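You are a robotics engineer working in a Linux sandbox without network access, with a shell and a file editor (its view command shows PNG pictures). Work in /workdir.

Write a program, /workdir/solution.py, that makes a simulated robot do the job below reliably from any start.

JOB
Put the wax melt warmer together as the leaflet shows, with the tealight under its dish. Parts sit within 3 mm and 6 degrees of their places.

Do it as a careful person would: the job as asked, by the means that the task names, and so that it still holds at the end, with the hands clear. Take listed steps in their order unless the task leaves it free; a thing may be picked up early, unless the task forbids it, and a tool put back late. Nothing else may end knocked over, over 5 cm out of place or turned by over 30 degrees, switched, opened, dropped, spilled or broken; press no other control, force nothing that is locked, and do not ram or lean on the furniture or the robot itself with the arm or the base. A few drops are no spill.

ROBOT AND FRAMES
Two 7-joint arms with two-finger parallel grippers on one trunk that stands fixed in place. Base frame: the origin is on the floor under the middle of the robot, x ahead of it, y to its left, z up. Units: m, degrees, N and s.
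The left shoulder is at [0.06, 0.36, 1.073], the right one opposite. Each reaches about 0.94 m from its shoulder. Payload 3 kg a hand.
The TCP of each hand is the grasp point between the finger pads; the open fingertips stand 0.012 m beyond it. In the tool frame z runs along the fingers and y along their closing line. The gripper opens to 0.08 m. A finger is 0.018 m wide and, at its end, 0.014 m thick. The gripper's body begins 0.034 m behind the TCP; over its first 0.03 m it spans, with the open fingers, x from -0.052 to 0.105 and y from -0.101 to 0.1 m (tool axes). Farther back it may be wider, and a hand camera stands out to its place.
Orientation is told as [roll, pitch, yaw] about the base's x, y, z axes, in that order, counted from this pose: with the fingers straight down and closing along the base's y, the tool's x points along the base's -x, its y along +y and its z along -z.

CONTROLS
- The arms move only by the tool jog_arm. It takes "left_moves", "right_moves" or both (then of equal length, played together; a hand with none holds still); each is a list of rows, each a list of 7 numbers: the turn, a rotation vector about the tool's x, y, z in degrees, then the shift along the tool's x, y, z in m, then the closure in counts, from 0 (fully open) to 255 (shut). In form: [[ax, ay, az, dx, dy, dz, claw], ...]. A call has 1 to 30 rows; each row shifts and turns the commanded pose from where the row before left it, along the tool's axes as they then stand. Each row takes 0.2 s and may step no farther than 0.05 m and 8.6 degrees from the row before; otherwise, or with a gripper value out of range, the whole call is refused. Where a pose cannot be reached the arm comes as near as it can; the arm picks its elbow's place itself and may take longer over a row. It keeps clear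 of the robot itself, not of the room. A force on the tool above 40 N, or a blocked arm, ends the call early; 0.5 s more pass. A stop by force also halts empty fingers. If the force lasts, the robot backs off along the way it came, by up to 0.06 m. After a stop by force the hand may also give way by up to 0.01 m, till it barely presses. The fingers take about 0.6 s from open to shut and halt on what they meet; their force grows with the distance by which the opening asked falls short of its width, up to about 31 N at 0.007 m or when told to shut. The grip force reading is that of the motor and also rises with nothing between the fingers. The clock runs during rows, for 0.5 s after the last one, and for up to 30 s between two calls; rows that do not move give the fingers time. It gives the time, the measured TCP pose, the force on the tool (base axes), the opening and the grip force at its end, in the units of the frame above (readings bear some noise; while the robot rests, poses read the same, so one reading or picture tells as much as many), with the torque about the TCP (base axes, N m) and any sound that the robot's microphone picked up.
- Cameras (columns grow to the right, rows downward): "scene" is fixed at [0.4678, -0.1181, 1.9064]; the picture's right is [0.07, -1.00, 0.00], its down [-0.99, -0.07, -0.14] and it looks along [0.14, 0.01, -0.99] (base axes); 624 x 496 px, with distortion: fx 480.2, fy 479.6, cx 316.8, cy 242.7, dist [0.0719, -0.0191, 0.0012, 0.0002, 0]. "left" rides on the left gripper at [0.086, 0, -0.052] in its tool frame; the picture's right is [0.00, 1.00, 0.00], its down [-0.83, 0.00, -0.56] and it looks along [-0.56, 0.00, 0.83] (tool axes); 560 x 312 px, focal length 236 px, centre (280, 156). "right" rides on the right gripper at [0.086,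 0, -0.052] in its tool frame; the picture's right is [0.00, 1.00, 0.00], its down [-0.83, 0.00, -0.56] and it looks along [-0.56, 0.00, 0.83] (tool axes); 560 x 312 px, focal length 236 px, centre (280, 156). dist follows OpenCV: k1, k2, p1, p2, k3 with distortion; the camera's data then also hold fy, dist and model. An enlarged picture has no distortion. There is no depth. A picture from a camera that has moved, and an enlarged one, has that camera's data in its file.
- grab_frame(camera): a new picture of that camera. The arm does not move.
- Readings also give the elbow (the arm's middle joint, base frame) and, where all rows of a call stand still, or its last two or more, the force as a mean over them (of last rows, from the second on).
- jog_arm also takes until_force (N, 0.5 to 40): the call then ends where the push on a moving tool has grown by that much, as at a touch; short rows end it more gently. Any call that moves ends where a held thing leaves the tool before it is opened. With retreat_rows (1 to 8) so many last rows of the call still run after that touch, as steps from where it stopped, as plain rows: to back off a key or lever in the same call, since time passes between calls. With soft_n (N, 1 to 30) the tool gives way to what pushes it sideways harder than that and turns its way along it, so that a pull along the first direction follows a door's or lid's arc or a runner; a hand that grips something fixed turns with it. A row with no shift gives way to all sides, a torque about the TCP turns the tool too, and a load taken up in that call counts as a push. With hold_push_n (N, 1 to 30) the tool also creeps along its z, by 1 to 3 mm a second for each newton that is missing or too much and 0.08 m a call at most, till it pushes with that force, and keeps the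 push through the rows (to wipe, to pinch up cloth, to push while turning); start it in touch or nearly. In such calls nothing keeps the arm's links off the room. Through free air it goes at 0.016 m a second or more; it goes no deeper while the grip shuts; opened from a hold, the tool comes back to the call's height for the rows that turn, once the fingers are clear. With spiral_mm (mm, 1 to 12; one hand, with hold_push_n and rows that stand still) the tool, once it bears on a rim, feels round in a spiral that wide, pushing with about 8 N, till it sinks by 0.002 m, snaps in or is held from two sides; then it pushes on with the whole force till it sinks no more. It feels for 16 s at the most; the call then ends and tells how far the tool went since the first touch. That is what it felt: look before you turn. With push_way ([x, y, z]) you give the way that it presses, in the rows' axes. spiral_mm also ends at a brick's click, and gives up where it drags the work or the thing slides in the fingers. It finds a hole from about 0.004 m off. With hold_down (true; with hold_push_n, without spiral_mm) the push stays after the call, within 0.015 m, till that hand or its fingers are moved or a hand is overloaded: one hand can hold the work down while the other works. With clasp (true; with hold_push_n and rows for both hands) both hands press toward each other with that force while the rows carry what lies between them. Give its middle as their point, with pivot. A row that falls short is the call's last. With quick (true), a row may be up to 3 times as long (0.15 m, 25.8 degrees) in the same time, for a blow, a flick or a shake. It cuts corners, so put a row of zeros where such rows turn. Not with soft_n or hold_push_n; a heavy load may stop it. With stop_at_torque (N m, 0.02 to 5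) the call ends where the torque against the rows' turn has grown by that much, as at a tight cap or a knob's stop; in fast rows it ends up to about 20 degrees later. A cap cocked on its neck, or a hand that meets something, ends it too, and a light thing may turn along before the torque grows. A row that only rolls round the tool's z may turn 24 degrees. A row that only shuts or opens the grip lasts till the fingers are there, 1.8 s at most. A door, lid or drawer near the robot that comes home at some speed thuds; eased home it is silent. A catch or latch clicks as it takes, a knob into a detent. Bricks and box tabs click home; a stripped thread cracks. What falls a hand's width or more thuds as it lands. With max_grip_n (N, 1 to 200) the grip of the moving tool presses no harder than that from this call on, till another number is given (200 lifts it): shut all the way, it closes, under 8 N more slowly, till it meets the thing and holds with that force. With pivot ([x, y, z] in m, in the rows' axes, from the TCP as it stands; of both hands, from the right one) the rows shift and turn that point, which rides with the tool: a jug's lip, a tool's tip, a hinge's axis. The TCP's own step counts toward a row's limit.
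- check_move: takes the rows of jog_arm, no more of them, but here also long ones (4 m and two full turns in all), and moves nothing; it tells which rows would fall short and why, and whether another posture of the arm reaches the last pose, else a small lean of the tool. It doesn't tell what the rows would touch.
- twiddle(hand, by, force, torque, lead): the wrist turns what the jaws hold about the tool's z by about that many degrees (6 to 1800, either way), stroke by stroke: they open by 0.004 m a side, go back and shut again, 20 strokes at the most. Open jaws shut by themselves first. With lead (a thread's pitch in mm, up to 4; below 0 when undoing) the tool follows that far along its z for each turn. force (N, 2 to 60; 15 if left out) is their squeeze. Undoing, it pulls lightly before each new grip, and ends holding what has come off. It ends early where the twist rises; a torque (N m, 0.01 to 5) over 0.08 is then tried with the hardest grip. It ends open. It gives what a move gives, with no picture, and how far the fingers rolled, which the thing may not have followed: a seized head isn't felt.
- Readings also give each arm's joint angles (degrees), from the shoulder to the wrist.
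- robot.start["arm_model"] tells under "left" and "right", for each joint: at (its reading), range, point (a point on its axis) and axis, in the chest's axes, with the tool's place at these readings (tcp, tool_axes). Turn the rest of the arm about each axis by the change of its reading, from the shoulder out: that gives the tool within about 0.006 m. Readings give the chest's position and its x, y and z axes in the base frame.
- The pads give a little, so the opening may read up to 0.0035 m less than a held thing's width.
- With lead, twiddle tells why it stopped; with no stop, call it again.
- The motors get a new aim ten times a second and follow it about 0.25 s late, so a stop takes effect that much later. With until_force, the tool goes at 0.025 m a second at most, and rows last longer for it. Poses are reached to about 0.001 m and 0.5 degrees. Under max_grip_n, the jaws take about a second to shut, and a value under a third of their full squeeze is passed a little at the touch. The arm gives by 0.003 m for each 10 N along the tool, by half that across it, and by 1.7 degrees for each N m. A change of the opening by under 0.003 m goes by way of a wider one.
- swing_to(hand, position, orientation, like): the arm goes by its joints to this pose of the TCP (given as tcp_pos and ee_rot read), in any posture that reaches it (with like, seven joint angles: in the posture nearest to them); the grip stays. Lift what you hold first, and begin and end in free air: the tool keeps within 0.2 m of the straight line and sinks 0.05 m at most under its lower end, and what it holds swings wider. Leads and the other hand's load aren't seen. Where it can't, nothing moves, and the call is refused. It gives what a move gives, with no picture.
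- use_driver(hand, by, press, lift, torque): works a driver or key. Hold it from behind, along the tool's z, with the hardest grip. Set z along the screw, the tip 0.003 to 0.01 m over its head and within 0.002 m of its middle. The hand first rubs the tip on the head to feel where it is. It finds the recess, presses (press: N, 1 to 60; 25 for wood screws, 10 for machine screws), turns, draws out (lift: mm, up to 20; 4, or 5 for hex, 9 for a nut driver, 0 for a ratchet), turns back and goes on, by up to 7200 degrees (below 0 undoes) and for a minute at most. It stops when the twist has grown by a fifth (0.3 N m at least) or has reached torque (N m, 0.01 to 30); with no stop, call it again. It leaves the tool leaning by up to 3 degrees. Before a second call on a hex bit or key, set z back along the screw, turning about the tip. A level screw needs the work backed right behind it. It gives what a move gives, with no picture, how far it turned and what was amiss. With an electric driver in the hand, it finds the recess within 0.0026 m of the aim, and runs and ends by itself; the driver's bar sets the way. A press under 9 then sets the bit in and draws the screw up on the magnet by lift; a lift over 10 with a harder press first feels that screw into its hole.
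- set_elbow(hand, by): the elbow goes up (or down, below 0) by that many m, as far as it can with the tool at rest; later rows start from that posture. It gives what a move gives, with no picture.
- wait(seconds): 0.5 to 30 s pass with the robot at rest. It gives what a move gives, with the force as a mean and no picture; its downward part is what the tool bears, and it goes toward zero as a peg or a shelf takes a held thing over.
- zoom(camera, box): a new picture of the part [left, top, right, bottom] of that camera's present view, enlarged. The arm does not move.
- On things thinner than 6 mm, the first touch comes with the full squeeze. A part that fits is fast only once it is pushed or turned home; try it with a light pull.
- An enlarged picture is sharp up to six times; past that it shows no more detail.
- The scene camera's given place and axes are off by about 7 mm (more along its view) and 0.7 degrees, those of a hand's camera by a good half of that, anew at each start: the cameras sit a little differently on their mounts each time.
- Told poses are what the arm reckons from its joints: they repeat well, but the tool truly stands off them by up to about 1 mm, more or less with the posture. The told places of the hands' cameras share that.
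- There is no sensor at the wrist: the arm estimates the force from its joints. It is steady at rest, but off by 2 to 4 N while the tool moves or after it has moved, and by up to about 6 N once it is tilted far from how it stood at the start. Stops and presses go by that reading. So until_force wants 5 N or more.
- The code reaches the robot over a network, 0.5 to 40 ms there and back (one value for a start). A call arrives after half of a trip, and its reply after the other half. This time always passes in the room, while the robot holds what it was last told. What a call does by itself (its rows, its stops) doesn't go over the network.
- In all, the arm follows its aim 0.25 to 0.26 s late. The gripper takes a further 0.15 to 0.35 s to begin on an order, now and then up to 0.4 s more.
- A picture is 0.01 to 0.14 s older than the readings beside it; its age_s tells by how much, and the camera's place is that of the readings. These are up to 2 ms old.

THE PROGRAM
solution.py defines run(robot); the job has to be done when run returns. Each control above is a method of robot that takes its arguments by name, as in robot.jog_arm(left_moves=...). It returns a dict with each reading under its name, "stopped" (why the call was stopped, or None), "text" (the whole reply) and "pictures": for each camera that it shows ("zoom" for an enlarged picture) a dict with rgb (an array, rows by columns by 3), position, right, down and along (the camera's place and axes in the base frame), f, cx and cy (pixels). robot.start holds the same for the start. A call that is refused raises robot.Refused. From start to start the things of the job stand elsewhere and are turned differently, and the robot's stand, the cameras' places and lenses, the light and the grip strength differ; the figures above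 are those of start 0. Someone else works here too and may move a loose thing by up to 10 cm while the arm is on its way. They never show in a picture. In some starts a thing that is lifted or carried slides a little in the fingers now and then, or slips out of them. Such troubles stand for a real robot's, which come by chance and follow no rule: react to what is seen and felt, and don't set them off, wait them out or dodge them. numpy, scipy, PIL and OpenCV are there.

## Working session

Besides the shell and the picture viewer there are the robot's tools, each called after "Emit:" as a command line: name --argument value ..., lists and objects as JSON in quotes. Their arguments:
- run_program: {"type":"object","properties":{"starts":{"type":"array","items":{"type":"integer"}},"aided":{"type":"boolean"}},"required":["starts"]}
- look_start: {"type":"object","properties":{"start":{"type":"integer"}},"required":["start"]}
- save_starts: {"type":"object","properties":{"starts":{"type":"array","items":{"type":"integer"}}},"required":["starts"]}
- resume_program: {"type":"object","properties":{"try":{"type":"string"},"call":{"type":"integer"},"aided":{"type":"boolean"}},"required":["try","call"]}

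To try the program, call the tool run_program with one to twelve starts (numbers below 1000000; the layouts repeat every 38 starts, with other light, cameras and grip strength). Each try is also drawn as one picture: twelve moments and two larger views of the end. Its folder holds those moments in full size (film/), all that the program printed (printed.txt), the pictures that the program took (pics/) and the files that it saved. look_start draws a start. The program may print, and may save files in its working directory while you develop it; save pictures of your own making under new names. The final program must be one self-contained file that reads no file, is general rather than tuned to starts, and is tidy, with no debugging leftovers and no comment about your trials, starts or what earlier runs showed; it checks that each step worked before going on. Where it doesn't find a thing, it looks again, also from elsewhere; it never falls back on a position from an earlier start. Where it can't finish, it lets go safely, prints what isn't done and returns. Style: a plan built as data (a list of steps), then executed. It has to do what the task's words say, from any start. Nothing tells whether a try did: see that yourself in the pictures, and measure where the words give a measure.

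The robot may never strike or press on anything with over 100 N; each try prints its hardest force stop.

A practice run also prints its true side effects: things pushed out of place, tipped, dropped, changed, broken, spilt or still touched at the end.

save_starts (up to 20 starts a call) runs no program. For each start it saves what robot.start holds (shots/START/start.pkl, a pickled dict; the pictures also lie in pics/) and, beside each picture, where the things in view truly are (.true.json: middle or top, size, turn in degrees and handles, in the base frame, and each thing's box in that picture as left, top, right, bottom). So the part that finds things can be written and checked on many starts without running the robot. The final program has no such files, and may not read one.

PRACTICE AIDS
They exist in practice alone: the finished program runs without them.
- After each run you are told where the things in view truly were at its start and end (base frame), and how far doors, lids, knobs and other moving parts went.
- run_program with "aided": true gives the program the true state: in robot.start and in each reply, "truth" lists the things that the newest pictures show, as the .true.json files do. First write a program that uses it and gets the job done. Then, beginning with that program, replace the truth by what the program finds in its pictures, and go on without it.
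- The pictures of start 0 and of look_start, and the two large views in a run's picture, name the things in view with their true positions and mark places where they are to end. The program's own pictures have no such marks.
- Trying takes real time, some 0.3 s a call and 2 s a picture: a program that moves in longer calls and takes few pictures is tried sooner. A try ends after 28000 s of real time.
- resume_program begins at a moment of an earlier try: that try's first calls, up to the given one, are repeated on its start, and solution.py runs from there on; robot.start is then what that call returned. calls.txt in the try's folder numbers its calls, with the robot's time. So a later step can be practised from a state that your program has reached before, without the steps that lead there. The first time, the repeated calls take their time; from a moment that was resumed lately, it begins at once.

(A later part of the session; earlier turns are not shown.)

```bash
cd /workdir && cat src/d_job.py
```

```text
# ----------------------------------------------------------------------------------------- the job

@dataclass(frozen=True)
class Seat:
    """Where a part belongs: the middle of its foot in the frame of the warmer base."""
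    shape: Shape
    foot: tuple


@dataclass(frozen=True)
class Step:
    """Fill so many of these seats."""
    words: str
    seats: tuple
    count: int = 1


# The counter is surveyed from these points (x, y), each with the point that the camera looks at.
STATIONS = (((0.44, -0.52), (0.76, -0.28)), ((0.60, -0.38), (0.76, -0.26)), ((0.58, -0.06), (0.76, -0.15)),
            ((0.44, 0.08), (0.76, -0.13)), ((0.37, -0.21), (0.73, -0.21)))
FURTHER_STATIONS = (((0.48, -0.08), (0.68, 0.08)), ((0.46, 0.08), (0.68, 0.02)),
                    ((0.48, -0.36), (0.70, -0.52)), ((0.50, -0.58), (0.72, -0.48)))
SURVEY_HEIGHT = 0.35
CLEAR_HEIGHT = COUNTER + 0.21
LYING = circle(1.0, 0.0, 12)


class Workbench:
    """What is known about the things on the counter, and the looks that keep it up to date."""

    def __init__(self, robot):
        self.robot = robot
        self.arm = Arm(robot, "right")
        self.camera = Camera()
        self.random = np.random.default_rng(0)
        self.calibrated = False
        self.base = self.leaflet = self.wide_view = self.patch = None
        self.seated, self.loose = {}, []
        self.wood = np.empty((0, 3))
        self.bumps = []             # where the fingertips met something that the pictures did not show
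        self.load = None            # the held part, in the tool frame

    @property
    def warmer(self):
        return [self.base, *self.seated.values()] if self.base else []

    @property
    def things(self):
        return self.warmer + self.loose

    @property
    def counter(self):
        return self.base.pose[2, 3] if self.base else COUNTER

    def place_of(self, seat):
        return self.base.pose @ shift(*seat.foot)

    def obstacles(self, without=None):
        points = [self.wood, *self.bumps] + [thing.skin for thing in self.things if thing is not without]
        if self.leaflet is not None:
            length, width = LEAFLET_SIZE
            face = np.mgrid[0:length:0.01, -width / 2 - 0.01:width / 2 + 0.015:0.01, 0.003:0.004].reshape(3, -1).T
            points.append(carry(self.leaflet, face))
        return Obstacles(np.vstack(points), self.counter)

    def before_leaflet(self, points):
        """Which points cannot belong to the pictures printed on the leaflet."""
        _, left, out = np.moveaxis(carry(inv(self.leaflet), points), -1, 0)
        return (out > 0.008) | (abs(left) > LEAFLET_SIZE[1] / 2 - 0.6 * out)

    def travel(self, goal, opening=FULL_OPENING):
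        """Take the hand to a pose; an empty hand takes the opening once it is clear of everything."""
        openings = [self.arm.opening] if self.load else [self.arm.opening, opening]
        up, across, down = self.obstacles().route(self.arm.pose, goal, openings, self.load)
        if abs(openings[-1] - openings[0]) > 0.002:
            self.arm.go(up + across)
            self.arm.open_to(opening)
            self.arm.go(down)
        else:
            self.arm.go(up + across + down)

    def look(self, things=()):
        """A picture from the hand at rest, enlarged to the things if any are given."""
        self.check_grip()
        held = self.load and Thing(self.load.shape, self.arm.pose @ self.load.pose)
        if not things:
            picture = self.robot.grab_frame(camera="right")["pictures"]["right"]
            self.wide_view = View(picture, self.camera, self.arm.opening, held)
            return self.wide_view
        lens = self.wide_view
        pixels = lens.project(carry(lens.tool @ inv(self.arm.pose), np.vstack([thing.skin for thing in things])))
        size = np.array(lens.clear.shape[::-1])
        half = size / 2 * np.clip(((np.ptp(pixels, axis=0) + 36) / size).max(), 0.25, 1)
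        middle = np.clip((pixels.min(0) + pixels.max(0)) / 2, half, size - half)
        box = [int(edge) for edge in np.r_[middle - half, middle + half]]
        return View(self.robot.zoom(camera="right", box=box)["pictures"]["zoom"], self.camera, self.arm.opening, held)

    def close_looks(self, things, sides, elevation, distance=0.2, enlarged=True):
        """Pictures of the things from several sides."""
        points = np.vstack([thing.skin for thing in things])
        middle = (points.min(0) + points.max(0)) / 2
        opening = self.arm.opening if self.load else FULL_OPENING
        views = []
        for side in sorted(sides, reverse=bool(yaw_of(self.arm.pose) > heading(middle - SHOULDER))):
            side += self.random.uniform(-8, 8)
            self.travel(self.obstacles().viewpoint(middle, side, elevation, distance, opening, self.load))
            views.append(self.look(things if enlarged else ()))
        return views

    def rise(self):
        """Take the hand straight up over everything."""
        if self.arm.pose[2, 3] < CLEAR_HEIGHT:
            self.arm.lift(CLEAR_HEIGHT - self.arm.pose[2, 3])

    def unwind(self):
        """The upper arm twists further and further as the hand goes to and fro; take it back when it has."""
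        if abs(self.arm.joints[2]) > 55:
            self.rise()
            self.travel(HOME)
            self.arm.swing_home()

    def check_grip(self):
        """Let the arm come to rest, and feel whether the load is still there."""
        self.arm.rest()
        if self.load and self.arm.opening < 0.0015:
            name, self.load = self.load.shape.name, None
            raise Setback(f"the {name} has slipped out of the fingers")

    def survey(self, seats, stations):
        """Look over the counter and find everything anew; of the seats, only the given ones can be filled."""
        self.rise()
        views = []
        for eye, target in stations:
            eye = eye + self.random.uniform(-0.015, 0.015, 2)
            sight = unit(np.r_[target - eye, -SURVEY_HEIGHT])
            camera = shift(*eye, COUNTER + SURVEY_HEIGHT) @ turn(z=heading(sight)) @ turn(y=tilt_of(sight)) @ turn(z=90)
            self.unwind()
            self.travel(within_reach(camera @ inv(CAMERA_MOUNT)))
            views.append(self.look())
        if not self.calibrated:
            find_pads(self.camera, views)
        space = Space(views)
        leaflet = space.find_leaflet()
        self.leaflet = self.leaflet if leaflet is None else leaflet
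        if self.leaflet is None:
            raise Setback("the leaflet is not to be seen")
        self.find_warmer(space, seats)
        self.loose = []
        for shape in (DISH, RING, TEALIGHT):
            if all(seat.shape is not shape for seat in self.seated):
                self.loose += filter(None, [space.find_round(shape, self.before_leaflet, self.things)])
        self.loose += space.find_legs(3, self.before_leaflet, self.things)
        self.wood = space.find_wood()
        if not self.calibrated:
            self.calibrate(views)
            points = np.vstack([thing.skin for thing in self.things])
            self.patch = points[:, :2].min(0), points[:, :2].max(0)
        self.inspect(seats)

    def find_warmer(self, space, seats):
        """Find the base anew; which of its holes have legs is left to the next inspection."""
        riders = [Thing(seat.shape, shift(*seat.foot)) for seat in seats if seat.shape is not LEG]
        base = space.find_base(riders, self.before_leaflet)
        if base is None:
            raise Setback("the warmer base is not to be seen")
        self.base = base
        self.seated = {seat: Thing(seat.shape, self.place_of(seat)) for seat in self.seated if seat.shape is not LEG}

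    def follow_warmer(self, seats):
        """Find the warmer again near where it was, without taking the load away from over the counter."""
        self.rise()
        space = Space(self.close_looks([self.base], (-55, 0, 55), 62, 0.3, enlarged=False))
        legs = sum(seat.shape is LEG for seat in self.seated)
        self.find_warmer(space, seats)
        self.loose += space.find_legs(legs, lambda points: norm((points - self.base.middle)[:, :2], axis=1) < 0.06)
        self.inspect(seats)

    def calibrate(self, far_views):
        """Refine the camera's mount on the base and the ring, seen from far and near."""
        near_views = self.close_looks([self.base], (-55, 0, 55), 55)
        sightings = [(Thing(thing.shape, thing.pose), far_views) for thing in self.things if thing.shape.holes]
        fit([self.base], near_views, LEVEL, WIDE)
        calibrate(self.camera, far_views, [*sightings, (self.base, near_views)], WIDE)
        if min(agreement([self.base], [view], self.loose) for view in near_views) < 0.5:
            raise Setback("the pictures of the warmer base do not agree")
        self.calibrated = True
        for thing in self.loose:
            fit([thing], far_views, ANY_WAY, covers=self.things)
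        self.wood = Space(far_views).find_wood()

    def inspect(self, seats):
        """Measure the warmer from close by and find out which of the seats hold their parts."""
        roofed = any(seat.shape is RING for seat in seats)
        parts = [Thing(seat.shape, self.place_of(seat)) for seat in seats]
        views = self.close_looks([self.base, *parts], *(((-45, 0, 45), 31) if roofed else ((-42, 42), 46)))
        covers = self.things
        fit([self.base], views, LEVEL, WIDE, covers=covers)
        if min(agreement([self.base], [view], covers) for view in views) < 0.4:
            raise Setback("the warmer base is not where it was seen")
        before, self.seated = self.seated, {}
        for seat in reversed(seats):
            part = Thing(seat.shape, self.place_of(seat))
            same = [thing for thing in covers if thing.shape is seat.shape and part.distance(thing.middle) < 0.005]
            others = [thing for thing in covers if thing not in same]
            bears_ring = seat.shape is LEG and any(upper.shape is RING for upper in self.seated)
            if bears_ring or fit([part], views, SETTLING, covers=others) > 0.45 and self.sits(part, seat):
                self.seated[seat] = part
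                self.loose = [thing for thing in self.loose if thing not in same]
            elif seat in before:
                self.loose.append(before[seat])
        for seat in before.keys() - self.seated.keys():
            raise Setback(f"the {seat.shape.name} does not sit in its place")

    def sits(self, part, seat):
        proper = Thing(seat.shape, self.place_of(seat))
        return norm(part.middle - proper.middle) < 0.0028 and tilt_of(part.axis) < 5

    def examine(self, part):
        """Measure a loose part from close by, and which way round it lies."""
        views = self.close_looks([part], (-40, 40), 62 if part.shape is RING else 52)
        covers = [thing for thing in self.things if thing is not part]
        ways = sorted([part, flipped(part)], key=lambda way: -way.axis[2])[:1 if part.shape is RING else 2]
        slides = (0.0, -0.009, 0.009, -0.018, 0.018) if part.shape is LEG else (0.0,)
        ways = [Thing(part.shape, way.pose @ shift(z=slide)) for way in ways for slide in slides]
        trust = 0.3 if part.shape is TEALIGHT else 0.05
        scores = [fit([way], views, ANY_WAY, WIDE, covers=covers) + trust * way.axis[2] for way in ways]
        part.pose = ways[int(np.argmax(scores))].pose
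        if part.shape.holes:
            turn_to_holes(part, views, covers)
        fit([part], views, ANY_WAY, covers=covers)
        if min(agreement([part], [view], covers) for view in views) < 0.4:
            raise Setback(f"the {part.shape.name} is not where it was seen")


class Fitter(Workbench):
    """Picks the parts up and puts them in."""

    def goals(self, seat):
        return spun([self.place_of(seat)], HOLDS[seat.shape].spin)

    def choose(self, part, goals):
        """The best (grasp, goal) for the part that the robot can reach, or None."""
        for grasp, goal in transfers(part, goals, self.obstacles(part)):
            if self.arm.reaches([part.pose @ grasp, raised(goal @ grasp, HOLDS[part.shape].depth + ENTRY)]):
                return grasp, goal
        return None

    def pick(self, part, grasp):
        hold, name = HOLDS[part.shape], part.shape.name
        self.travel(raised(part.pose @ grasp, HOVER), hold.width + hold.room)
        seen = part.middle
        if fit([part], [self.look()], SLIDING, covers=self.things) < 0.3 or norm(part.middle - seen) > 0.005:
            raise Setback(f"the {name} is no longer where it was")
        self.arm.settle(raised(part.pose @ grasp, HOVER))
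        if self.arm.lower(HOVER, 0.005):
            if self.arm.pose[2, 3] - (part.pose @ grasp)[2, 3] > 0.0045:
                self.bumps.append(carry(self.arm.pose, finger_boxes(self.arm.opening)[::3, :3] + UP * PAD_HALF))
                raise Setback(f"the fingers met something on their way to the {name}")
            self.arm.lift(0.0007)
        if fit([Thing(part.shape, part.pose)], [self.look()], SLIDING) < 0.25:
            raise Setback(f"the {name} is not between the fingers")
        self.arm.open_to(0.0, max_grip_n=hold.squeeze)
        self.arm.rest()
        if not -0.0035 < self.arm.opening - hold.width < 0.004:
            self.arm.open_to(hold.width + hold.room)
            raise Setback(f"the fingers did not close properly on the {name}")
        self.loose.remove(part)
        self.bumps = []
        self.load = Thing(part.shape, inv(self.arm.pose) @ part.pose)

    def measure_load(self, slack=0.0):
        """Find how the part lies in the fingers, if it has moved by more than the slack; gives the picture."""
        view, found = self.look(), []
        grip = carry(self.arm.pose, UP * PAD_MIDDLE)
        frame = shift(*grip) @ turn(z=heading(self.arm.pose[:3, 1]) - 90)
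        for view.held.pose, play, doubt in ways_to_hang(view.held, grip):
            found.append((fit([view.held], [view], play, WIDE, frame) - doubt, view.held.pose))
        score, view.held.pose = max(found, key=lambda pair: pair[0])
        if score < 0.4:
            raise Setback(f"the {self.load.shape.name} has shifted in the fingers")
        if norm(view.held.middle - carry(self.arm.pose, self.load.middle)) > slack:
            self.load.pose = inv(self.arm.pose) @ view.held.pose
        return view

    def learn_from_touch(self, level):
        """The held part's foot has touched at this level: that tells how far from the camera it is."""
        if not HOLDS[self.load.shape].offset:
            foot = self.load.pose[:3, 3]
            sight = unit(foot - CAMERA_MOUNT[:3, 3])
            further = (level - carry(self.arm.pose, foot)[2]) / (self.arm.pose[2, :3] @ sight)
            self.load.pose = shift(*sight * np.clip(further, -0.008, 0.008)) @ self.load.pose

    def aim(self, goals, depth):
        """The index of the easiest goal for the held part, and the pose that holds the part over it."""
        shape = self.load.shape
        _, index = best_goal(shape, inv(self.load.pose), goals, self.obstacles())
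        if index is None:
            raise Setback(f"the {shape.name} cannot be set down as it is held")
        return index, within_reach(raised(goals[index] @ inv(self.load.pose), depth + ENTRY + HOLDS[shape].sag))

    def bring(self, goals, depth=0.0):
        """Lift the held part, check how it hangs, and carry it over one of the goals; gives that one's index."""
        _, over = self.aim(goals, depth)
        self.arm.go(self.obstacles().route(self.arm.pose, over, [self.arm.opening], self.load)[0])
        self.measure_load(0.003)
        index, over = self.aim(goals, depth)
        self.travel(over)
        return index

    def put_in(self, seat, seats):
        """Line the held part up with its seat and lower it until it sits."""
        shape, hold = seat.shape, HOLDS[seat.shape]
        for _ in range(5):
            index, seen = self.bring(self.goals(seat), hold.depth), self.base.middle
            view = self.measure_load()
            if fit(self.warmer, [view], SLIDING, covers=self.things) < 0.35 or norm(self.base.middle - seen) > 0.004:
                self.follow_warmer(seats)
                seat = next(free for free in (seat, *seats) if free.shape is shape and free not in self.seated)
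                continue
            tool = self.goals(seat)[index] @ inv(self.load.pose)
            sunk = tool[2, 3] + 0.4 * hold.depth
            self.arm.settle(raised(tool, hold.depth + 0.005), self.load.pose[:3, 3])
            self.arm.lower(hold.depth + 0.011, 0.002)
            if shape is LEG and self.arm.pose[2, 3] > sunk:
                self.arm.lower(self.arm.pose[2, 3] - tool[2, 3] + 0.004, 0.002, FIRM_TOUCH, soft_n=3)
            self.check_grip()
            if self.arm.pose[2, 3] < sunk and (shape is not RING or tilt_of(self.measure_load().held.axis) < 4):
                self.seated[seat] = Thing(shape, self.place_of(seat))
                return self.release()
            self.learn_from_touch(self.place_of(seat)[2, 3] + hold.depth)
            self.arm.lift(ENTRY + hold.sag)
        raise Setback(f"the {shape.name} does not go into its place")

    def resting_places(self, shape, axes, obstacles):
        """Poses for a part on bare counter, with its axis along one of the axes; those with most room first."""
        low, high = self.patch
        spots = np.mgrid[low[0] + 0.03:high[0]:0.01, low[1] + 0.01:high[1] - 0.01:0.01, 0:1].reshape(3, -1).T
        room = obstacles.tree.query(spots + UP * (self.counter + 0.01))[0]
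        score = np.minimum(room, 0.1) - 0.1 * norm(spots[:, :2] - (low + high) / 2, axis=1) - 0.1 * spots[:, 0]
        poses = []
        for _ in range(8):
            spot = spots[score.argmax()]
            score[norm(spots - spot, axis=1) < 0.04] = -np.inf
            for axis in axes:
                thing = thing_at(shape, spot, axis)
                thing.pose = raised(thing.pose, self.counter - thing.skin[:, 2].min())
                if obstacles.thing_gap(thing) > 0.012:
                    poses.append(thing.pose)
        return poses

    def lay(self):
        """Lower the held part until it rests on something, and let it go."""
        self.arm.lower(self.arm.pose[2, 3] - self.counter - 0.01, 0.004)
        self.check_grip()
        self.loose.append(Thing(self.load.shape, self.arm.pose @ self.load.pose))
        self.release()

    def put_down(self):
        """Free the hand: set its load down level on bare counter, or else as it hangs."""
        self.check_grip()
        shape = self.load.shape
        places = self.resting_places(shape, [UP, *LYING] if shape is LEG else [UP], self.obstacles())
        try:
            self.bring(spun(places, 15))
        except Setback:
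            if not self.load:
                raise
            if places:
                self.rise()
                aside = (places[0] - self.arm.pose @ self.load.pose)[:2, 3]
                self.arm.go(sweep(self.arm.pose, within_reach(shift(*aside) @ self.arm.pose), 0.02))
        self.lay()

    def stopover(self, part, seat):
        """A (grasp, goal) that lays the part where it can be taken to its seat from, or None."""
        obstacles = self.obstacles(part)
        on_its_side = part.shape is LEG or part.axis[2] < 0.3
        places = self.resting_places(part.shape, LYING if on_its_side else [UP], obstacles)
        stops = [Thing(part.shape, pose) for pose in (spun(places, 30) if part.shape is RING else places)]
        for stop in sorted(stops, key=lambda stop: least_costs(stop, self.goals(seat))[2].min(initial=np.inf))[:30]:
            if transfers(stop, self.goals(seat), obstacles):
                way = self.choose(part, spun([stop.pose], HOLDS[part.shape].spin))
                if way:
                    return way
        return None

    def release(self):
        hold, self.load = HOLDS[self.load.shape], None
        self.arm.open_to(hold.width + hold.room)
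        self.arm.lift(HOVER)

    def fill(self, step, seats):
        """One go at a step: fetch a part, put it in and check the warmer."""
        shape = step.seats[0].shape
        parts = sorted((part for part in self.loose if part.shape is shape),
                       key=lambda part: norm(part.middle - self.base.middle))
        if not parts:
            raise Setback(f"no {shape.name} is to be seen")
        seat = max((seat for seat in step.seats if seat not in self.seated),
                   key=lambda seat: norm(self.place_of(seat)[:3, 3] - parts[-1].middle))
        self.unwind()
        for part in parts:
            self.examine(part)
            if way := self.choose(part, self.goals(seat)):
                self.pick(part, way[0])
                self.put_in(seat, seats)
                return self.inspect(seats)
            if way := self.stopover(part, seat):
                self.pick(part, way[0])
                self.bring(way[1][None])
                return self.lay()
        raise Setback(f"the hand cannot get at the {shape.name}")

    def done(self, step):
        return sum(seat in self.seated for seat in step.seats) >= step.count

    def first_open(self, plan):
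        return next((step for step in plan if not self.done(step)), None)

    def withdraw(self):
        if self.load:
            self.put_down()
        self.rise()
        self.travel(HOME)


RECESS = (Seat(TEALIGHT, (0.0, 0.0, 0.016)),)
SOCKETS = tuple(Seat(LEG, (x, y, 0.006)) for x, y, _ in LEG_CIRCLE)
PINS = (Seat(RING, (0.0, 0.0, 0.092)),)
BORE = (Seat(DISH, (0.0, 0.0, 0.084)),)

PLAN = [Step("put the tealight into the base's recess", RECESS),
        Step("stand the first leg in the base", SOCKETS, 1),
        Step("stand the second leg in the base", SOCKETS, 2),
        Step("stand the third leg in the base", SOCKETS, 3),
        Step("lay the carrier ring on the legs' pins", PINS),
        Step("set the melt dish into the ring", BORE)]
MOST_GOES = 9                       # at any one step


def run(robot):
    left = Arm(robot, "left")
    left.follow(sweep(left.pose, shift(0.36, 0.36, 1.27) @ FINGERS_DOWN))
    fitter = Fitter(robot)
    seats, goes, setbacks = [], Counter(), 1
    step = PLAN[0]
    while step and goes[step] < MOST_GOES:
        goes[step] += 1
        try:
            if fitter.load:
                fitter.put_down()
            if setbacks:
                fitter.survey(seats, STATIONS + FURTHER_STATIONS * (setbacks > 1))
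            if step := fitter.first_open(PLAN):
                seats += [seat for seat in step.seats if seat not in seats]
                fitter.fill(step, seats)
            step, setbacks = fitter.first_open(PLAN), 0
        except (Setback, robot.Refused) as setback:
            print(f"Setback: {setback}")
            setbacks += 1
    try:
        fitter.withdraw()
    except (Setback, robot.Refused) as setback:
        print(f"Not done: take the hand clear ({setback})")
    for step in PLAN:
        if not fitter.done(step):
            print(f"Not done: {step.words}")
```

```bash
cd /workdir && cat src/b_vision.py
```

```text
# ---------------------------------------------------------------------------------------- pictures

class Camera:
    """What has been learnt about the hand camera: how it sits on its mount, and its colour cast."""

    def __init__(self):
        self.offset = np.zeros(6)
        self.cast = None

    @property
    def correction(self):
        return small_motion(self.offset)


def small_motion(vector):
    """The pose for a shift (m) and a rotation vector (radians)."""
    return shift(*vector[:3]) @ turn(*np.degrees(vector[3:]))


def sample(image, pixels):
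    flat = pixels.reshape(len(pixels), -1, 2).astype(np.float32)
    values = cv2.remap(image, flat, None, cv2.INTER_LINEAR, borderMode=cv2.BORDER_REPLICATE)
    return values.reshape(pixels.shape[:-1] + image.shape[2:])


def depth_inside(polygon, pixels):
    """How far the pixels lie inside a convex polygon; negative outside."""
    normals = outward_normals(polygon)
    return ((polygon * normals).sum(1) - pixels @ normals.T).min(1)


def outward_normals(polygon):
    normals = unit((np.roll(polygon, -1, 0) - polygon)[:, ::-1] * [1, -1])
    return normals * np.sign(((polygon - polygon.mean(0)) * normals).sum())


def hull_order(pixels):
    return cv2.convexHull(pixels.astype(np.float32), returnPoints=False)[:, 0]


class View:
    """A picture of the hand camera, with a map for each tone that the parts are told apart by."""

    def __init__(self, picture, camera, opening, held=None):
        self.camera, self.opening, self.held = camera, opening, held
        self.told = shift(*picture["position"])
        self.told[:3, :3] = np.column_stack([picture["right"], picture["down"], picture["along"]])
        self.focal = float(picture["f"])
        self.centre = np.array([picture["cx"], picture["cy"]]) - 0.5
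        self.rgb = cv2.GaussianBlur(np.asarray(picture["rgb"], np.float32), (0, 0), 0.7) + 6
        self.tones = self.read_tones()
        self.greenness = 3 * (self.rgb[..., 1:2] - self.rgb[..., :1] / np.exp(camera.cast[0]))

    def read_tones(self):
        logs = np.log(self.rgb)
        colour = logs[..., :2] - logs[..., 1:]
        light = self.rgb.mean(2)
        low, high = np.percentile(light, [65, 95])
        counter = (light >= low) & (light <= high)
        if self.camera.cast is None:
            self.camera.cast = np.median(colour[counter], 0)
        red, yellow = np.moveaxis(colour - self.camera.cast, 2, 0)
        light = light / np.median(light[counter])
        brass = ramp(yellow - 1.3 * red, 0.10, 0.26) * ramp(red, -0.02, 0.04)
        plain = ramp(yellow, 0.16, 0.06) * ramp(red - yellow, -0.20, -0.10)
        return {"brass": brass,
                "wood": ramp(red, 0.08, 0.15) * ramp(yellow, 0.10, 0.20) * (1 - brass),
                "green": ramp(red, -0.06, -0.14) * ramp(yellow - red, 0.08, 0.16),
                "black": ramp(light, 0.42, 0.28) * plain,
                "dark": ramp(light, 0.90, 0.25) * plain,
                "grey": ramp(light, 0.92, 0.76) * ramp(light, 0.30, 0.42) * plain,
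                "wax": ramp(yellow + red, 0.045, 0.10) * ramp(red, 0.12, 0.07) * ramp(light, 0.45, 0.65),
                "shade": -4 * np.log(light)}

    @property
    def pose(self):
        return self.told @ self.camera.correction

    @property
    def tool(self):
        return self.told @ inv(CAMERA_MOUNT)

    def project(self, points):
        local = carry(inv(self.pose), points)
        return self.centre + self.focal * local[..., :2] / np.maximum(local[..., 2:], 0.005)

    def rays(self, pixels):
        return np.column_stack([(pixels - self.centre) / self.focal, np.ones(len(pixels))]) @ self.pose[:3, :3].T

    @cached_property
    def clear(self):
        """1 where the picture shows the room; 0 on the fingers and along its border."""
        mask = np.zeros(self.rgb.shape[:2], np.float32)
        mask[3:-3, 3:-3] = 1
        signs = np.array(list(product((-1, 1), repeat=3)))
        for box in finger_boxes(self.opening):
            corners = self.project(carry(self.tool, box[:3] + signs * (box[3:6] + box[6] + 0.001)))
            cv2.fillConvexPoly(mask, corners[hull_order(corners)].round().astype(np.int32), 0)
        return mask

    def shows(self, points, covers=(), owner=None):
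        """Which of the owner's points are hidden neither by the hand and its load nor by the covering things."""
        shown = sample(self.clear, self.project(points)) > 0.5
        for cover in (*covers, self.held):
            if cover is not None and cover is not owner:
                shown &= ~cover.hides(self.pose[:3, 3], points)
        return shown


# ----------------------------------------------------------------------------------- outline fitting

def trace(view, points):
    """Points on the outline of a convex point set, denser where it bends; their outward normals; that outline."""
    pixels = view.project(points)
    order = hull_order(pixels)
    points, polygon = points[order], pixels[order]
    normals = outward_normals(polygon)
    lengths = norm(np.roll(polygon, -1, 0) - polygon, axis=1)
    lengths += np.minimum(10 * norm(np.roll(normals, -1, 0) - np.roll(normals, 1, 0), axis=1), 3 * lengths)
    ends = np.cumsum(lengths)
    count = int(np.clip(ends[-1] / 6, 8, 160))
    along = (np.arange(count) + 0.5) * ends[-1] / count
    side = np.searchsorted(ends, along)
    share = ((ends[side] - along) / lengths[side])[:, None]
    return share * points[side] + (1 - share) * np.roll(points, -1, 0)[side], normals[side], polygon


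def trace_union(view, pieces):
    traces = [trace(view, piece) for piece in pieces]
    for points, normals, own in traces:
        keep = np.ones(len(points), bool)
        for *_, polygon in traces:
            if polygon is not own:
                keep &= depth_inside(polygon, view.project(points)) < -1
        yield points[keep], normals[keep]


def trace_opening(view, pose, radius, low, high, x=0.0, y=0.0):
    """The outline of what can be seen through a round opening."""
    traces = [trace(view, carry(pose, circle(radius, z, 48, x, y))) for z in {low, high}]
    for (points, normals, _), (*_, other) in zip(traces, traces[::-1]):
        keep = depth_inside(other, view.project(points)) > -0.01
        yield points[keep], normals[keep]


def outline(thing, view):
    """The edges that the thing shows, as (points, normals, the tone that falls off along the normals)."""
    shape, pose = thing.shape, thing.pose
    pieces = [carry(pose, np.vstack([circle(r, z, 72) for r, z in section])) for section in shape.sections]
    tone = {BASE: "shade", RING: "dark", TEALIGHT: None}.get(shape, shape.tone)
    edges = [(*edge, tone) for edge in trace_union(view, pieces)]
    if shape is LEG and thing.axis[2] > 0.95:       # its foot may be hidden in the rack
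        edges = [(points[above], normals[above], tone) for points, normals, _ in edges
                 for above in [points[:, 2] > COUNTER + RACK_HEIGHT + 0.002]]
    facing = unit(view.pose[:3, 3] - thing.middle) @ thing.axis
    if shape is TEALIGHT and facing > 0.25:
        edges += [(*edge, "wax") for edge in trace_opening(view, pose, *WAX)]
    if shape.bore:
        edges += [(points, -normals, tone)
                  for points, normals in trace_opening(view, pose, shape.bore, *shape.holes[1:])]
    for x, y, _ in LEG_CIRCLE if shape.holes else ():
        radius, low, high = shape.holes
        through = shape.bore and unit(view.pose[:3, 3] - carry(pose, (x, y, 0))) @ thing.axis > 0.78
        edges += [(points, -normals if through else normals, "shade")
                  for points, normals in trace_opening(view, pose, radius, low if through else high, high, x, y)]
    return [edge for edge in edges if len(edge[0])]


def pad_outline(view):
    for side in (1, -1):
        ends = carry(view.tool, (PAD_EDGES + [0, view.opening / 2, 0]) * [1, side, 1])
        for start, end in ends:
            along = unit(view.project(end) - view.project(start))
            points = np.linspace(start, end, 8)
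            points = points[view.project(points)[:, 1] < len(view.rgb) - 3]
            yield points, np.tile(side * along[::-1] * [1, -1], (len(points), 1)), "shade"


def match_edges(view, edges, reach, covers=(), owner=None):
    """Search up to reach (m) across the model's edges for those in the picture.

    Gives a row for each model point in view: the point, the normal of the plane through the camera and
    the edge found, the point's distance from that plane (nan if none is found), and a pixel's size there.
    With covers None, not even the fingers hide anything.
    """
    rows, eye = [np.empty((0, 8))], view.pose
    for points, normals, tone in edges:
        pixels = view.project(points)
        shown = np.ones(len(pixels), bool) if covers is None else view.shows(points, covers, owner)
        if not shown.any():
            continue
        points, normals, pixels = points[shown], normals[shown], pixels[shown]
        size = (points - eye[:3, 3]) @ eye[:3, 2] / view.focal
        span = np.clip(reach / size.mean(), 2.5, 60)
        steps = np.arange(-np.ceil(span) - 2.5, np.ceil(span) + 2.6, 0.5)
        lines = pixels[:, None] + steps[:, None] * normals[:, None]
        colours = sample(view.greenness if tone == "green" else view.rgb, lines)
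        slope = norm(colours[:, 5:-3] - colours[:, 3:-5], axis=2)
        before, peak, after, steps = slope[:, :-2], slope[:, 1:-1], slope[:, 2:], steps[5:-5]
        fall = np.ones_like(peak)
        if tone:
            level = sample(view.tones[tone], lines)
            fall = np.minimum(level[:, :-10] - level[:, 10:], 1)
        score = fall * peak / (peak + 12) * np.exp(-0.5 * (steps / span) ** 2)
        score *= (peak >= before) & (peak > after) & (peak > 3) & (fall > 0.3)
        best = np.arange(len(points)), score.argmax(1)
        bend = np.maximum(2 * peak[best] - before[best] - after[best], 1e-6)
        offset = steps[best[1]] + np.clip(0.25 * (after[best] - before[best]) / bend, -0.25, 0.25)
        found = pixels + offset[:, None] * normals
        planes = unit(np.cross(view.rays(found), view.rays(found + normals[:, ::-1] * [1, -1])))
        miss = np.where(score[best] > 0, ((points - eye[:3, 3]) * planes).sum(1), np.nan)
        rows.append(np.column_stack([points, planes, miss, size]))
    return np.vstack(rows)


def equations(rows, reach, *frames):
    """Robustly weighted misses, and how they change with a small motion in each of the frames."""
    rows = rows[np.isfinite(rows[:, 6])]
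    miss, size = rows[:, 6], rows[:, 7]
    spread = np.maximum(reach / 3, 0.7 * size)
    weight = 1 / (1 + (miss / spread) ** 2) / np.hypot(size, 0.0005)
    slopes = []
    for frame in frames:
        planes = rows[:, 3:6] @ frame[:3, :3]
        slopes.append(np.hstack([planes, np.cross(carry(inv(frame), rows[:, :3]), planes)]) * weight[:, None])
    return miss * weight, *slopes


def freedom(x, y, z, about_x, about_y, about_z):
    """How far a fit may be expected to move a thing, in mm and degrees."""
    return np.r_[np.array([x, y, z]) / 1000, np.radians([about_x, about_y, about_z])]


ANY_WAY = freedom(20, 20, 20, 20, 20, 10)
LEVEL = freedom(20, 20, 3, 0.005, 0.005, 10)
SLIDING = freedom(1, 1, 0.01, 0.005, 0.005, 0.2)
SETTLING = freedom(0.7, 0.7, 2, 0.7, 0.7, 2)
HELD_FAST = freedom(0.15, 1, 0.15, 0.5, 0.4, 5)
HELD_LOOSELY = freedom(0.4, 1, 3, 1, 3, 5)
MOUNT_PLAY = freedom(4, 4, 8, 0.4, 0.4, 0.4)
WIDE = (0.012, 0.010, 0.007, 0.005, 0.003, 0.002, 0.0015, 0.0015)
NARROW = WIDE[3:]


def agreement(things, views, covers=()):
    """The share of the things' visible outline that the pictures bear out, by edges of their own tone if any."""
    rows = []
    for thing, view in product(things, views):
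        edges = outline(thing, view)
        own = [edge for edge in edges if edge[2] not in (None, "shade")]
        rows.append(match_edges(view, own or edges, 0.0015, covers, thing))
    *_, miss, size = np.vstack(rows).T
    return np.sum(abs(miss) < np.maximum(0.001, size)) / max(len(miss), 20)


def match_thing(thing, view, reach, covers):
    rows = match_edges(view, outline(thing, view), reach, covers, thing)
    if thing.shape is LEG:          # so thin that its width in a picture must not count as a sign of its distance
        across = unit(np.cross(thing.axis, view.pose[:3, 3] - thing.middle))
        share = rows[:, 3:6] @ across
        rows[abs(share) > 0.98, 3:6] = np.outer(share[abs(share) > 0.98], across)
    return rows


def fit(things, views, play, reaches=NARROW, frame=None, covers=()):
    """Move the things as one body until their outlines lie on the pictures' edges; gives the agreement."""
    frame = shift(*things[0].middle) if frame is None else frame
    local = [inv(frame) @ thing.pose for thing in things]
    total = np.zeros(6)
    for reach in reaches:
        matrix, vector = np.diag(play ** -2), total * play ** -2
        for view, thing in product(views, things):
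            miss, slope = equations(match_thing(thing, view, reach, covers), reach, frame)
            matrix, vector = matrix + slope.T @ slope, vector + slope.T @ miss
        step = -np.linalg.solve(matrix, vector)
        total, frame = total + step, frame @ small_motion(step)
        for thing, pose in zip(things, local):
            thing.pose = frame @ pose
    return agreement(things, views, covers)


def find_pads(camera, views):
    """A first calibration: shift the camera on its mount to where all the pictures show the dark pads."""
    camera.offset, view = np.zeros(6), views[0]
    shade = np.min([view.tones["shade"] for view in views], 0)
    points, normals, _ = map(np.vstack, zip(*pad_outline(view)))
    shifts = np.mgrid[-12:13, -12:13, -22:23].reshape(3, -1).T / 1000
    pixels = view.project(points - (shifts @ view.pose[:3, :3].T)[:, None])
    contrast = sample(shade, pixels - 2 * normals) - sample(shade, pixels + 2 * normals)
    camera.offset[:3] = shifts[np.clip(contrast, -1, 3).sum(1).argmax()]
    calibrate(camera, views, reaches=NARROW[1:])


def calibrate(camera, pad_views, sightings=(), reaches=NARROW):
    """Fit the camera's mount to the open pads and to things, each given with its views from several sides."""
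    for reach in reaches:
        size = 6 + 6 * len(sightings)
        matrix = np.diag(np.r_[MOUNT_PLAY, np.tile(LEVEL, len(sightings))] ** -2)
        vector = np.r_[camera.offset * MOUNT_PLAY ** -2, np.zeros(size - 6)]
        for view in pad_views:
            close = min(reach, 0.003)
            miss, slope = equations(match_edges(view, pad_outline(view), close, None), close, view.pose)
            matrix[:6, :6] += slope.T @ slope
            vector[:6] -= slope.T @ miss
        for index, (thing, views) in enumerate(sightings, 1):
            columns = np.r_[0:6, 6 * index:6 * index + 6]
            for view in views:
                rows = match_edges(view, outline(thing, view), reach)
                miss, by_camera, by_thing = equations(rows, reach, view.pose, shift(*thing.middle))
                slope = np.hstack([-by_camera, by_thing])
                matrix[np.ix_(columns, columns)] += slope.T @ slope
                vector[columns] += slope.T @ miss
        steps = -np.linalg.solve(matrix, vector).reshape(-1, 6)
        camera.offset = camera.offset + steps[0]
        for (thing, _), step in zip(sightings, steps[1:]):
            thing.pose = shift(*thing.middle) @ small_motion(step) @ shift(*-thing.middle) @ thing.pose


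def turn_to_holes(thing, views, covers=()):
    """Turn the base or the ring about its axis to where the pictures show its three holes."""
    shape = thing.shape
    points = carry(thing.pose, circle(norm(LEG_CIRCLE[0]), np.mean(shape.holes[1:]), 360))
    score = np.zeros(360)
    for view in views:
        shade = np.where(view.shows(points, covers, thing), sample(view.tones["shade"], view.project(points)), np.nan)
        for level in (shade, -shade) if shape.bore else (shade,):
            score += np.nan_to_num(np.clip(level - np.maximum(np.roll(level, 10), np.roll(level, -10)), 0, 2))
    score = sum(np.roll(score, step) for step in range(-3, 4)).reshape(3, 120).sum(0)
    thing.pose = thing.pose @ turn(z=wrap(score.argmax(), 120))


# ----------------------------------------------------------------------------------------- searching

class Space:
    """The room over the counter as cells, each with the tones that the views agree on there."""
    CELL = 0.003
    XS = np.arange(0.40, 1.16, CELL)
    YS = np.arange(-0.72, 0.28, CELL)
    ZS = COUNTER + np.arange(0.004, 0.125, 0.005)

    def __init__(self, views):
        self.views = views
        self.seen = [self.spread(view, self.uncovered(view)) > 127 for view in views]
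        self.count = np.sum(self.seen, 0, dtype=np.uint8)

    @staticmethod
    def uncovered(view):
        rows, columns = view.clear.shape
        pixels = np.stack(np.meshgrid(np.arange(0, columns, 4), np.arange(0, rows, 4)), -1) + 1.5
        shown = view.shows(view.pose[:3, 3] + view.rays(pixels.reshape(-1, 2))).reshape(pixels.shape[:2])
        return cv2.resize(shown.astype(np.float32), (columns, rows))

    def spread(self, view, image):
        """An image's values (0 to 1, as bytes) at all cells, indexed [z, x, y]."""
        lens = np.array([[view.focal, 0, view.centre[0]], [0, view.focal, view.centre[1]], [0, 0, 1]])
        to_pixels = lens @ inv(view.pose)[:3]
        image = (255 * image).astype(np.uint8)
        return np.stack([cv2.warpPerspective(
            image, to_pixels @ [[0, self.CELL, self.XS[0]], [self.CELL, 0, self.YS[0]], [0, 0, z], [0, 0, 1]],
            (len(self.YS), len(self.XS)), flags=cv2.INTER_LINEAR | cv2.WARP_INVERSE_MAP) for z in self.ZS])

    def tone(self, name):
        total = np.zeros(self.count.shape, np.float32)
        for view, seen in zip(self.views, self.seen):
            total += self.spread(view, view.tones[name]) * seen
        return total / 255 / np.maximum(self.count, 2.5).astype(np.float32)

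    def points(self, cells):
        return np.stack([self.XS[cells[1]], self.YS[cells[2]], self.ZS[cells[0]]], -1)

    def spots(self, shape):
        """The middles of patches of the shape's tone and size, the best first."""
        half = int((shape.radius + 0.016) / self.CELL)
        radii = np.hypot(*np.mgrid[-half:half + 1, -half:half + 1]) * self.CELL
        body = (radii <= shape.radius) & (radii >= shape.radius - 0.024)
        around = ~body & (radii <= half * self.CELL)
        kernel = (body / body.sum() - around / around.sum()).astype(np.float32)
        score = np.stack([cv2.filter2D(layer ** 2, -1, kernel) for layer in self.tone(shape.tone)])
        if shape is BASE:
            score[abs(self.ZS - COUNTER - BASE.height / 2) > 0.004] = 0
        while score.max() > 0.12:
            cell = np.unravel_index(score.argmax(), score.shape)
            yield self.points(cell)
            score[:, max(cell[1] - half, 0):cell[1] + half, max(cell[2] - half, 0):cell[2] + half] = 0

    def find_base(self, riders, allowed):
        """The warmer base, given the parts that it bears in its own frame; None if it is not seen."""
        telling = [BASE] + [rider.shape for rider in riders if rider.shape is RING]
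        spots = [islice(filter(allowed, islice(self.spots(shape), 12)), 4) for shape in telling[::-1]]
        best, best_score = None, 0.4
        for spot, aside in product(chain(*spots), [np.zeros(3), *circle(0.014, 0.0, 6)]):
            base = Thing(BASE, shift(*(spot + aside)[:2], COUNTER))
            for reaches in (WIDE, NARROW):
                covers = [Thing(rider.shape, base.pose @ rider.pose) for rider in riders]
                turn_to_holes(base, self.views, covers)
                score = fit([base], self.views, LEVEL, reaches, covers=covers)
            if score > best_score and abs(base.pose[2, 3] - COUNTER) < 0.008:
                best, best_score = base, score
            if best_score > 0.7:
                break
        return best

    def find_round(self, shape, allowed, covers):
        """The tealight, ring or dish, upright or else lying in any way; None if it is not seen."""
        spots = list(islice(filter(allowed, islice(self.spots(shape), 12)), 4))
        leaning = [(turn(z=way) @ turn(y=tilt))[:3, 2] for tilt, step in ((180, 360), (25, 60), (55, 45), (90, 30))
                   for way in range(0, 360, step)]
        best, best_score = None, 0.4
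        for spot, axis in [*product(spots, [UP]), *product(spots[:2], leaning)]:
            thing = thing_at(shape, spot - axis * shape.height / 2 * (shape is TEALIGHT), axis)
            score = fit([thing], self.views, ANY_WAY, WIDE, covers=covers)
            if score > best_score and thing.skin[:, 2].min() > COUNTER - 0.008:
                best, best_score = thing, score
            if best_score > 0.7:
                break
        return best

    def find_legs(self, count, allowed, covers=()):
        """Up to count legs, standing or lying."""
        brass = self.tone("brass")
        cloud, weights = self.points(np.nonzero(brass > 0.6)), brass[brass > 0.6] ** 6
        left = allowed(cloud)
        random = np.random.default_rng(0)
        found = []
        for _ in range(count + 3):
            cloud, weights = cloud[left], weights[left]
            if len(cloud) < 15:
                break
            starts, ends = random.choice(cloud, (2, 300), p=weights / weights.sum())
            ends[:60, :2] = starts[:60, :2]
            offsets = cloud - (starts + ends)[:, None] / 2
            along = (offsets * unit(ends - starts)[:, None]).sum(2)
            near = ((offsets ** 2).sum(2) - along ** 2 < 0.006 ** 2) & (abs(along) < 0.06)
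            left = ~near[(near @ weights).argmax()]
            rod = cloud[~left]
            axis = np.linalg.svd(rod - rod.mean(0), full_matrices=False)[2][0]
            axis = axis if axis[2] > 0 else -axis
            along = (rod - rod.mean(0)) @ axis
            tries = [thing_at(LEG, rod.mean(0) + axis * middle, axis)
                     for middle in (along.max() - LEG.height / 2, along.min() + LEG.height / 2)]
            if tilt_of(axis) < 20:
                tries.append(Thing(LEG, shift(*rod.mean(0)[:2], COUNTER + 0.005)))
            scores = [fit([leg], self.views, ANY_WAY, WIDE, covers=covers) for leg in tries]
            score, leg = max(scores), tries[int(np.argmax(scores))]
            if score > 0.45 and all(other.distance(leg.middle) > 0.003 for _, other in found):
                found.append((score, leg))
                left &= leg.distance(cloud) > 0.006
        return [leg for _, leg in sorted(found, key=lambda pair: -pair[0])[:count]]

    def find_wood(self):
        """Points on the leg rack, which is broad and tall, and on the low bars of the ring's rest."""
        wood, brass = self.tone("wood"), self.tone("brass")
        rack = cv2.morphologyEx(((wood[4] + brass[4] > 0.8) & (wood[4] > 0.2)).astype(np.uint8),
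                                cv2.MORPH_CLOSE, np.ones((7, 7), np.uint8))
        rack = cv2.morphologyEx(rack, cv2.MORPH_OPEN, cv2.getStructuringElement(cv2.MORPH_ELLIPSE, (9, 9)))
        bars = (wood[2] > 0.25) & (wood[2] + brass[2] + self.tone("black")[2] > 0.8)
        layers = [(rack, RACK_HEIGHT), (rack, 0.019), (bars | rack, 0.014), (bars | rack, 0.006)]
        return np.vstack([np.column_stack([self.XS[i], self.YS[j], np.full(len(i), COUNTER + height)])
                          for mask, height in layers for i, j in [np.nonzero(mask)]])

    def find_leaflet(self):
        """The pose of the leaflet's face: x up its slope, y to the left, z out of it.  None if it is not seen."""
        tones = {name: self.tone(name) for name in ("green", "black")}
        best, best_score = None, 0.45
        for yaw in range(-30, 31, 2):
            face = turn(z=yaw) @ turn(y=-LEAFLET_SLOPE)
            score = 0
            for name, up, left, radius in LEAFLET_MARKS:
                for x, y, z in carry(face, circle(radius, 0.0, 8, up, left)):
                    layer = tones[name][abs(self.ZS - COUNTER - z).argmin()]
                    score = score + np.roll(layer, (-round(x / self.CELL), -round(y / self.CELL)), (0, 1))
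            score = score / (8 * len(LEAFLET_MARKS))
            if score.max() > best_score:
                i, j = np.unravel_index(score.argmax(), score.shape)
                best, best_score = shift(self.XS[i], self.YS[j], COUNTER) @ face, score.max()
        return best
```

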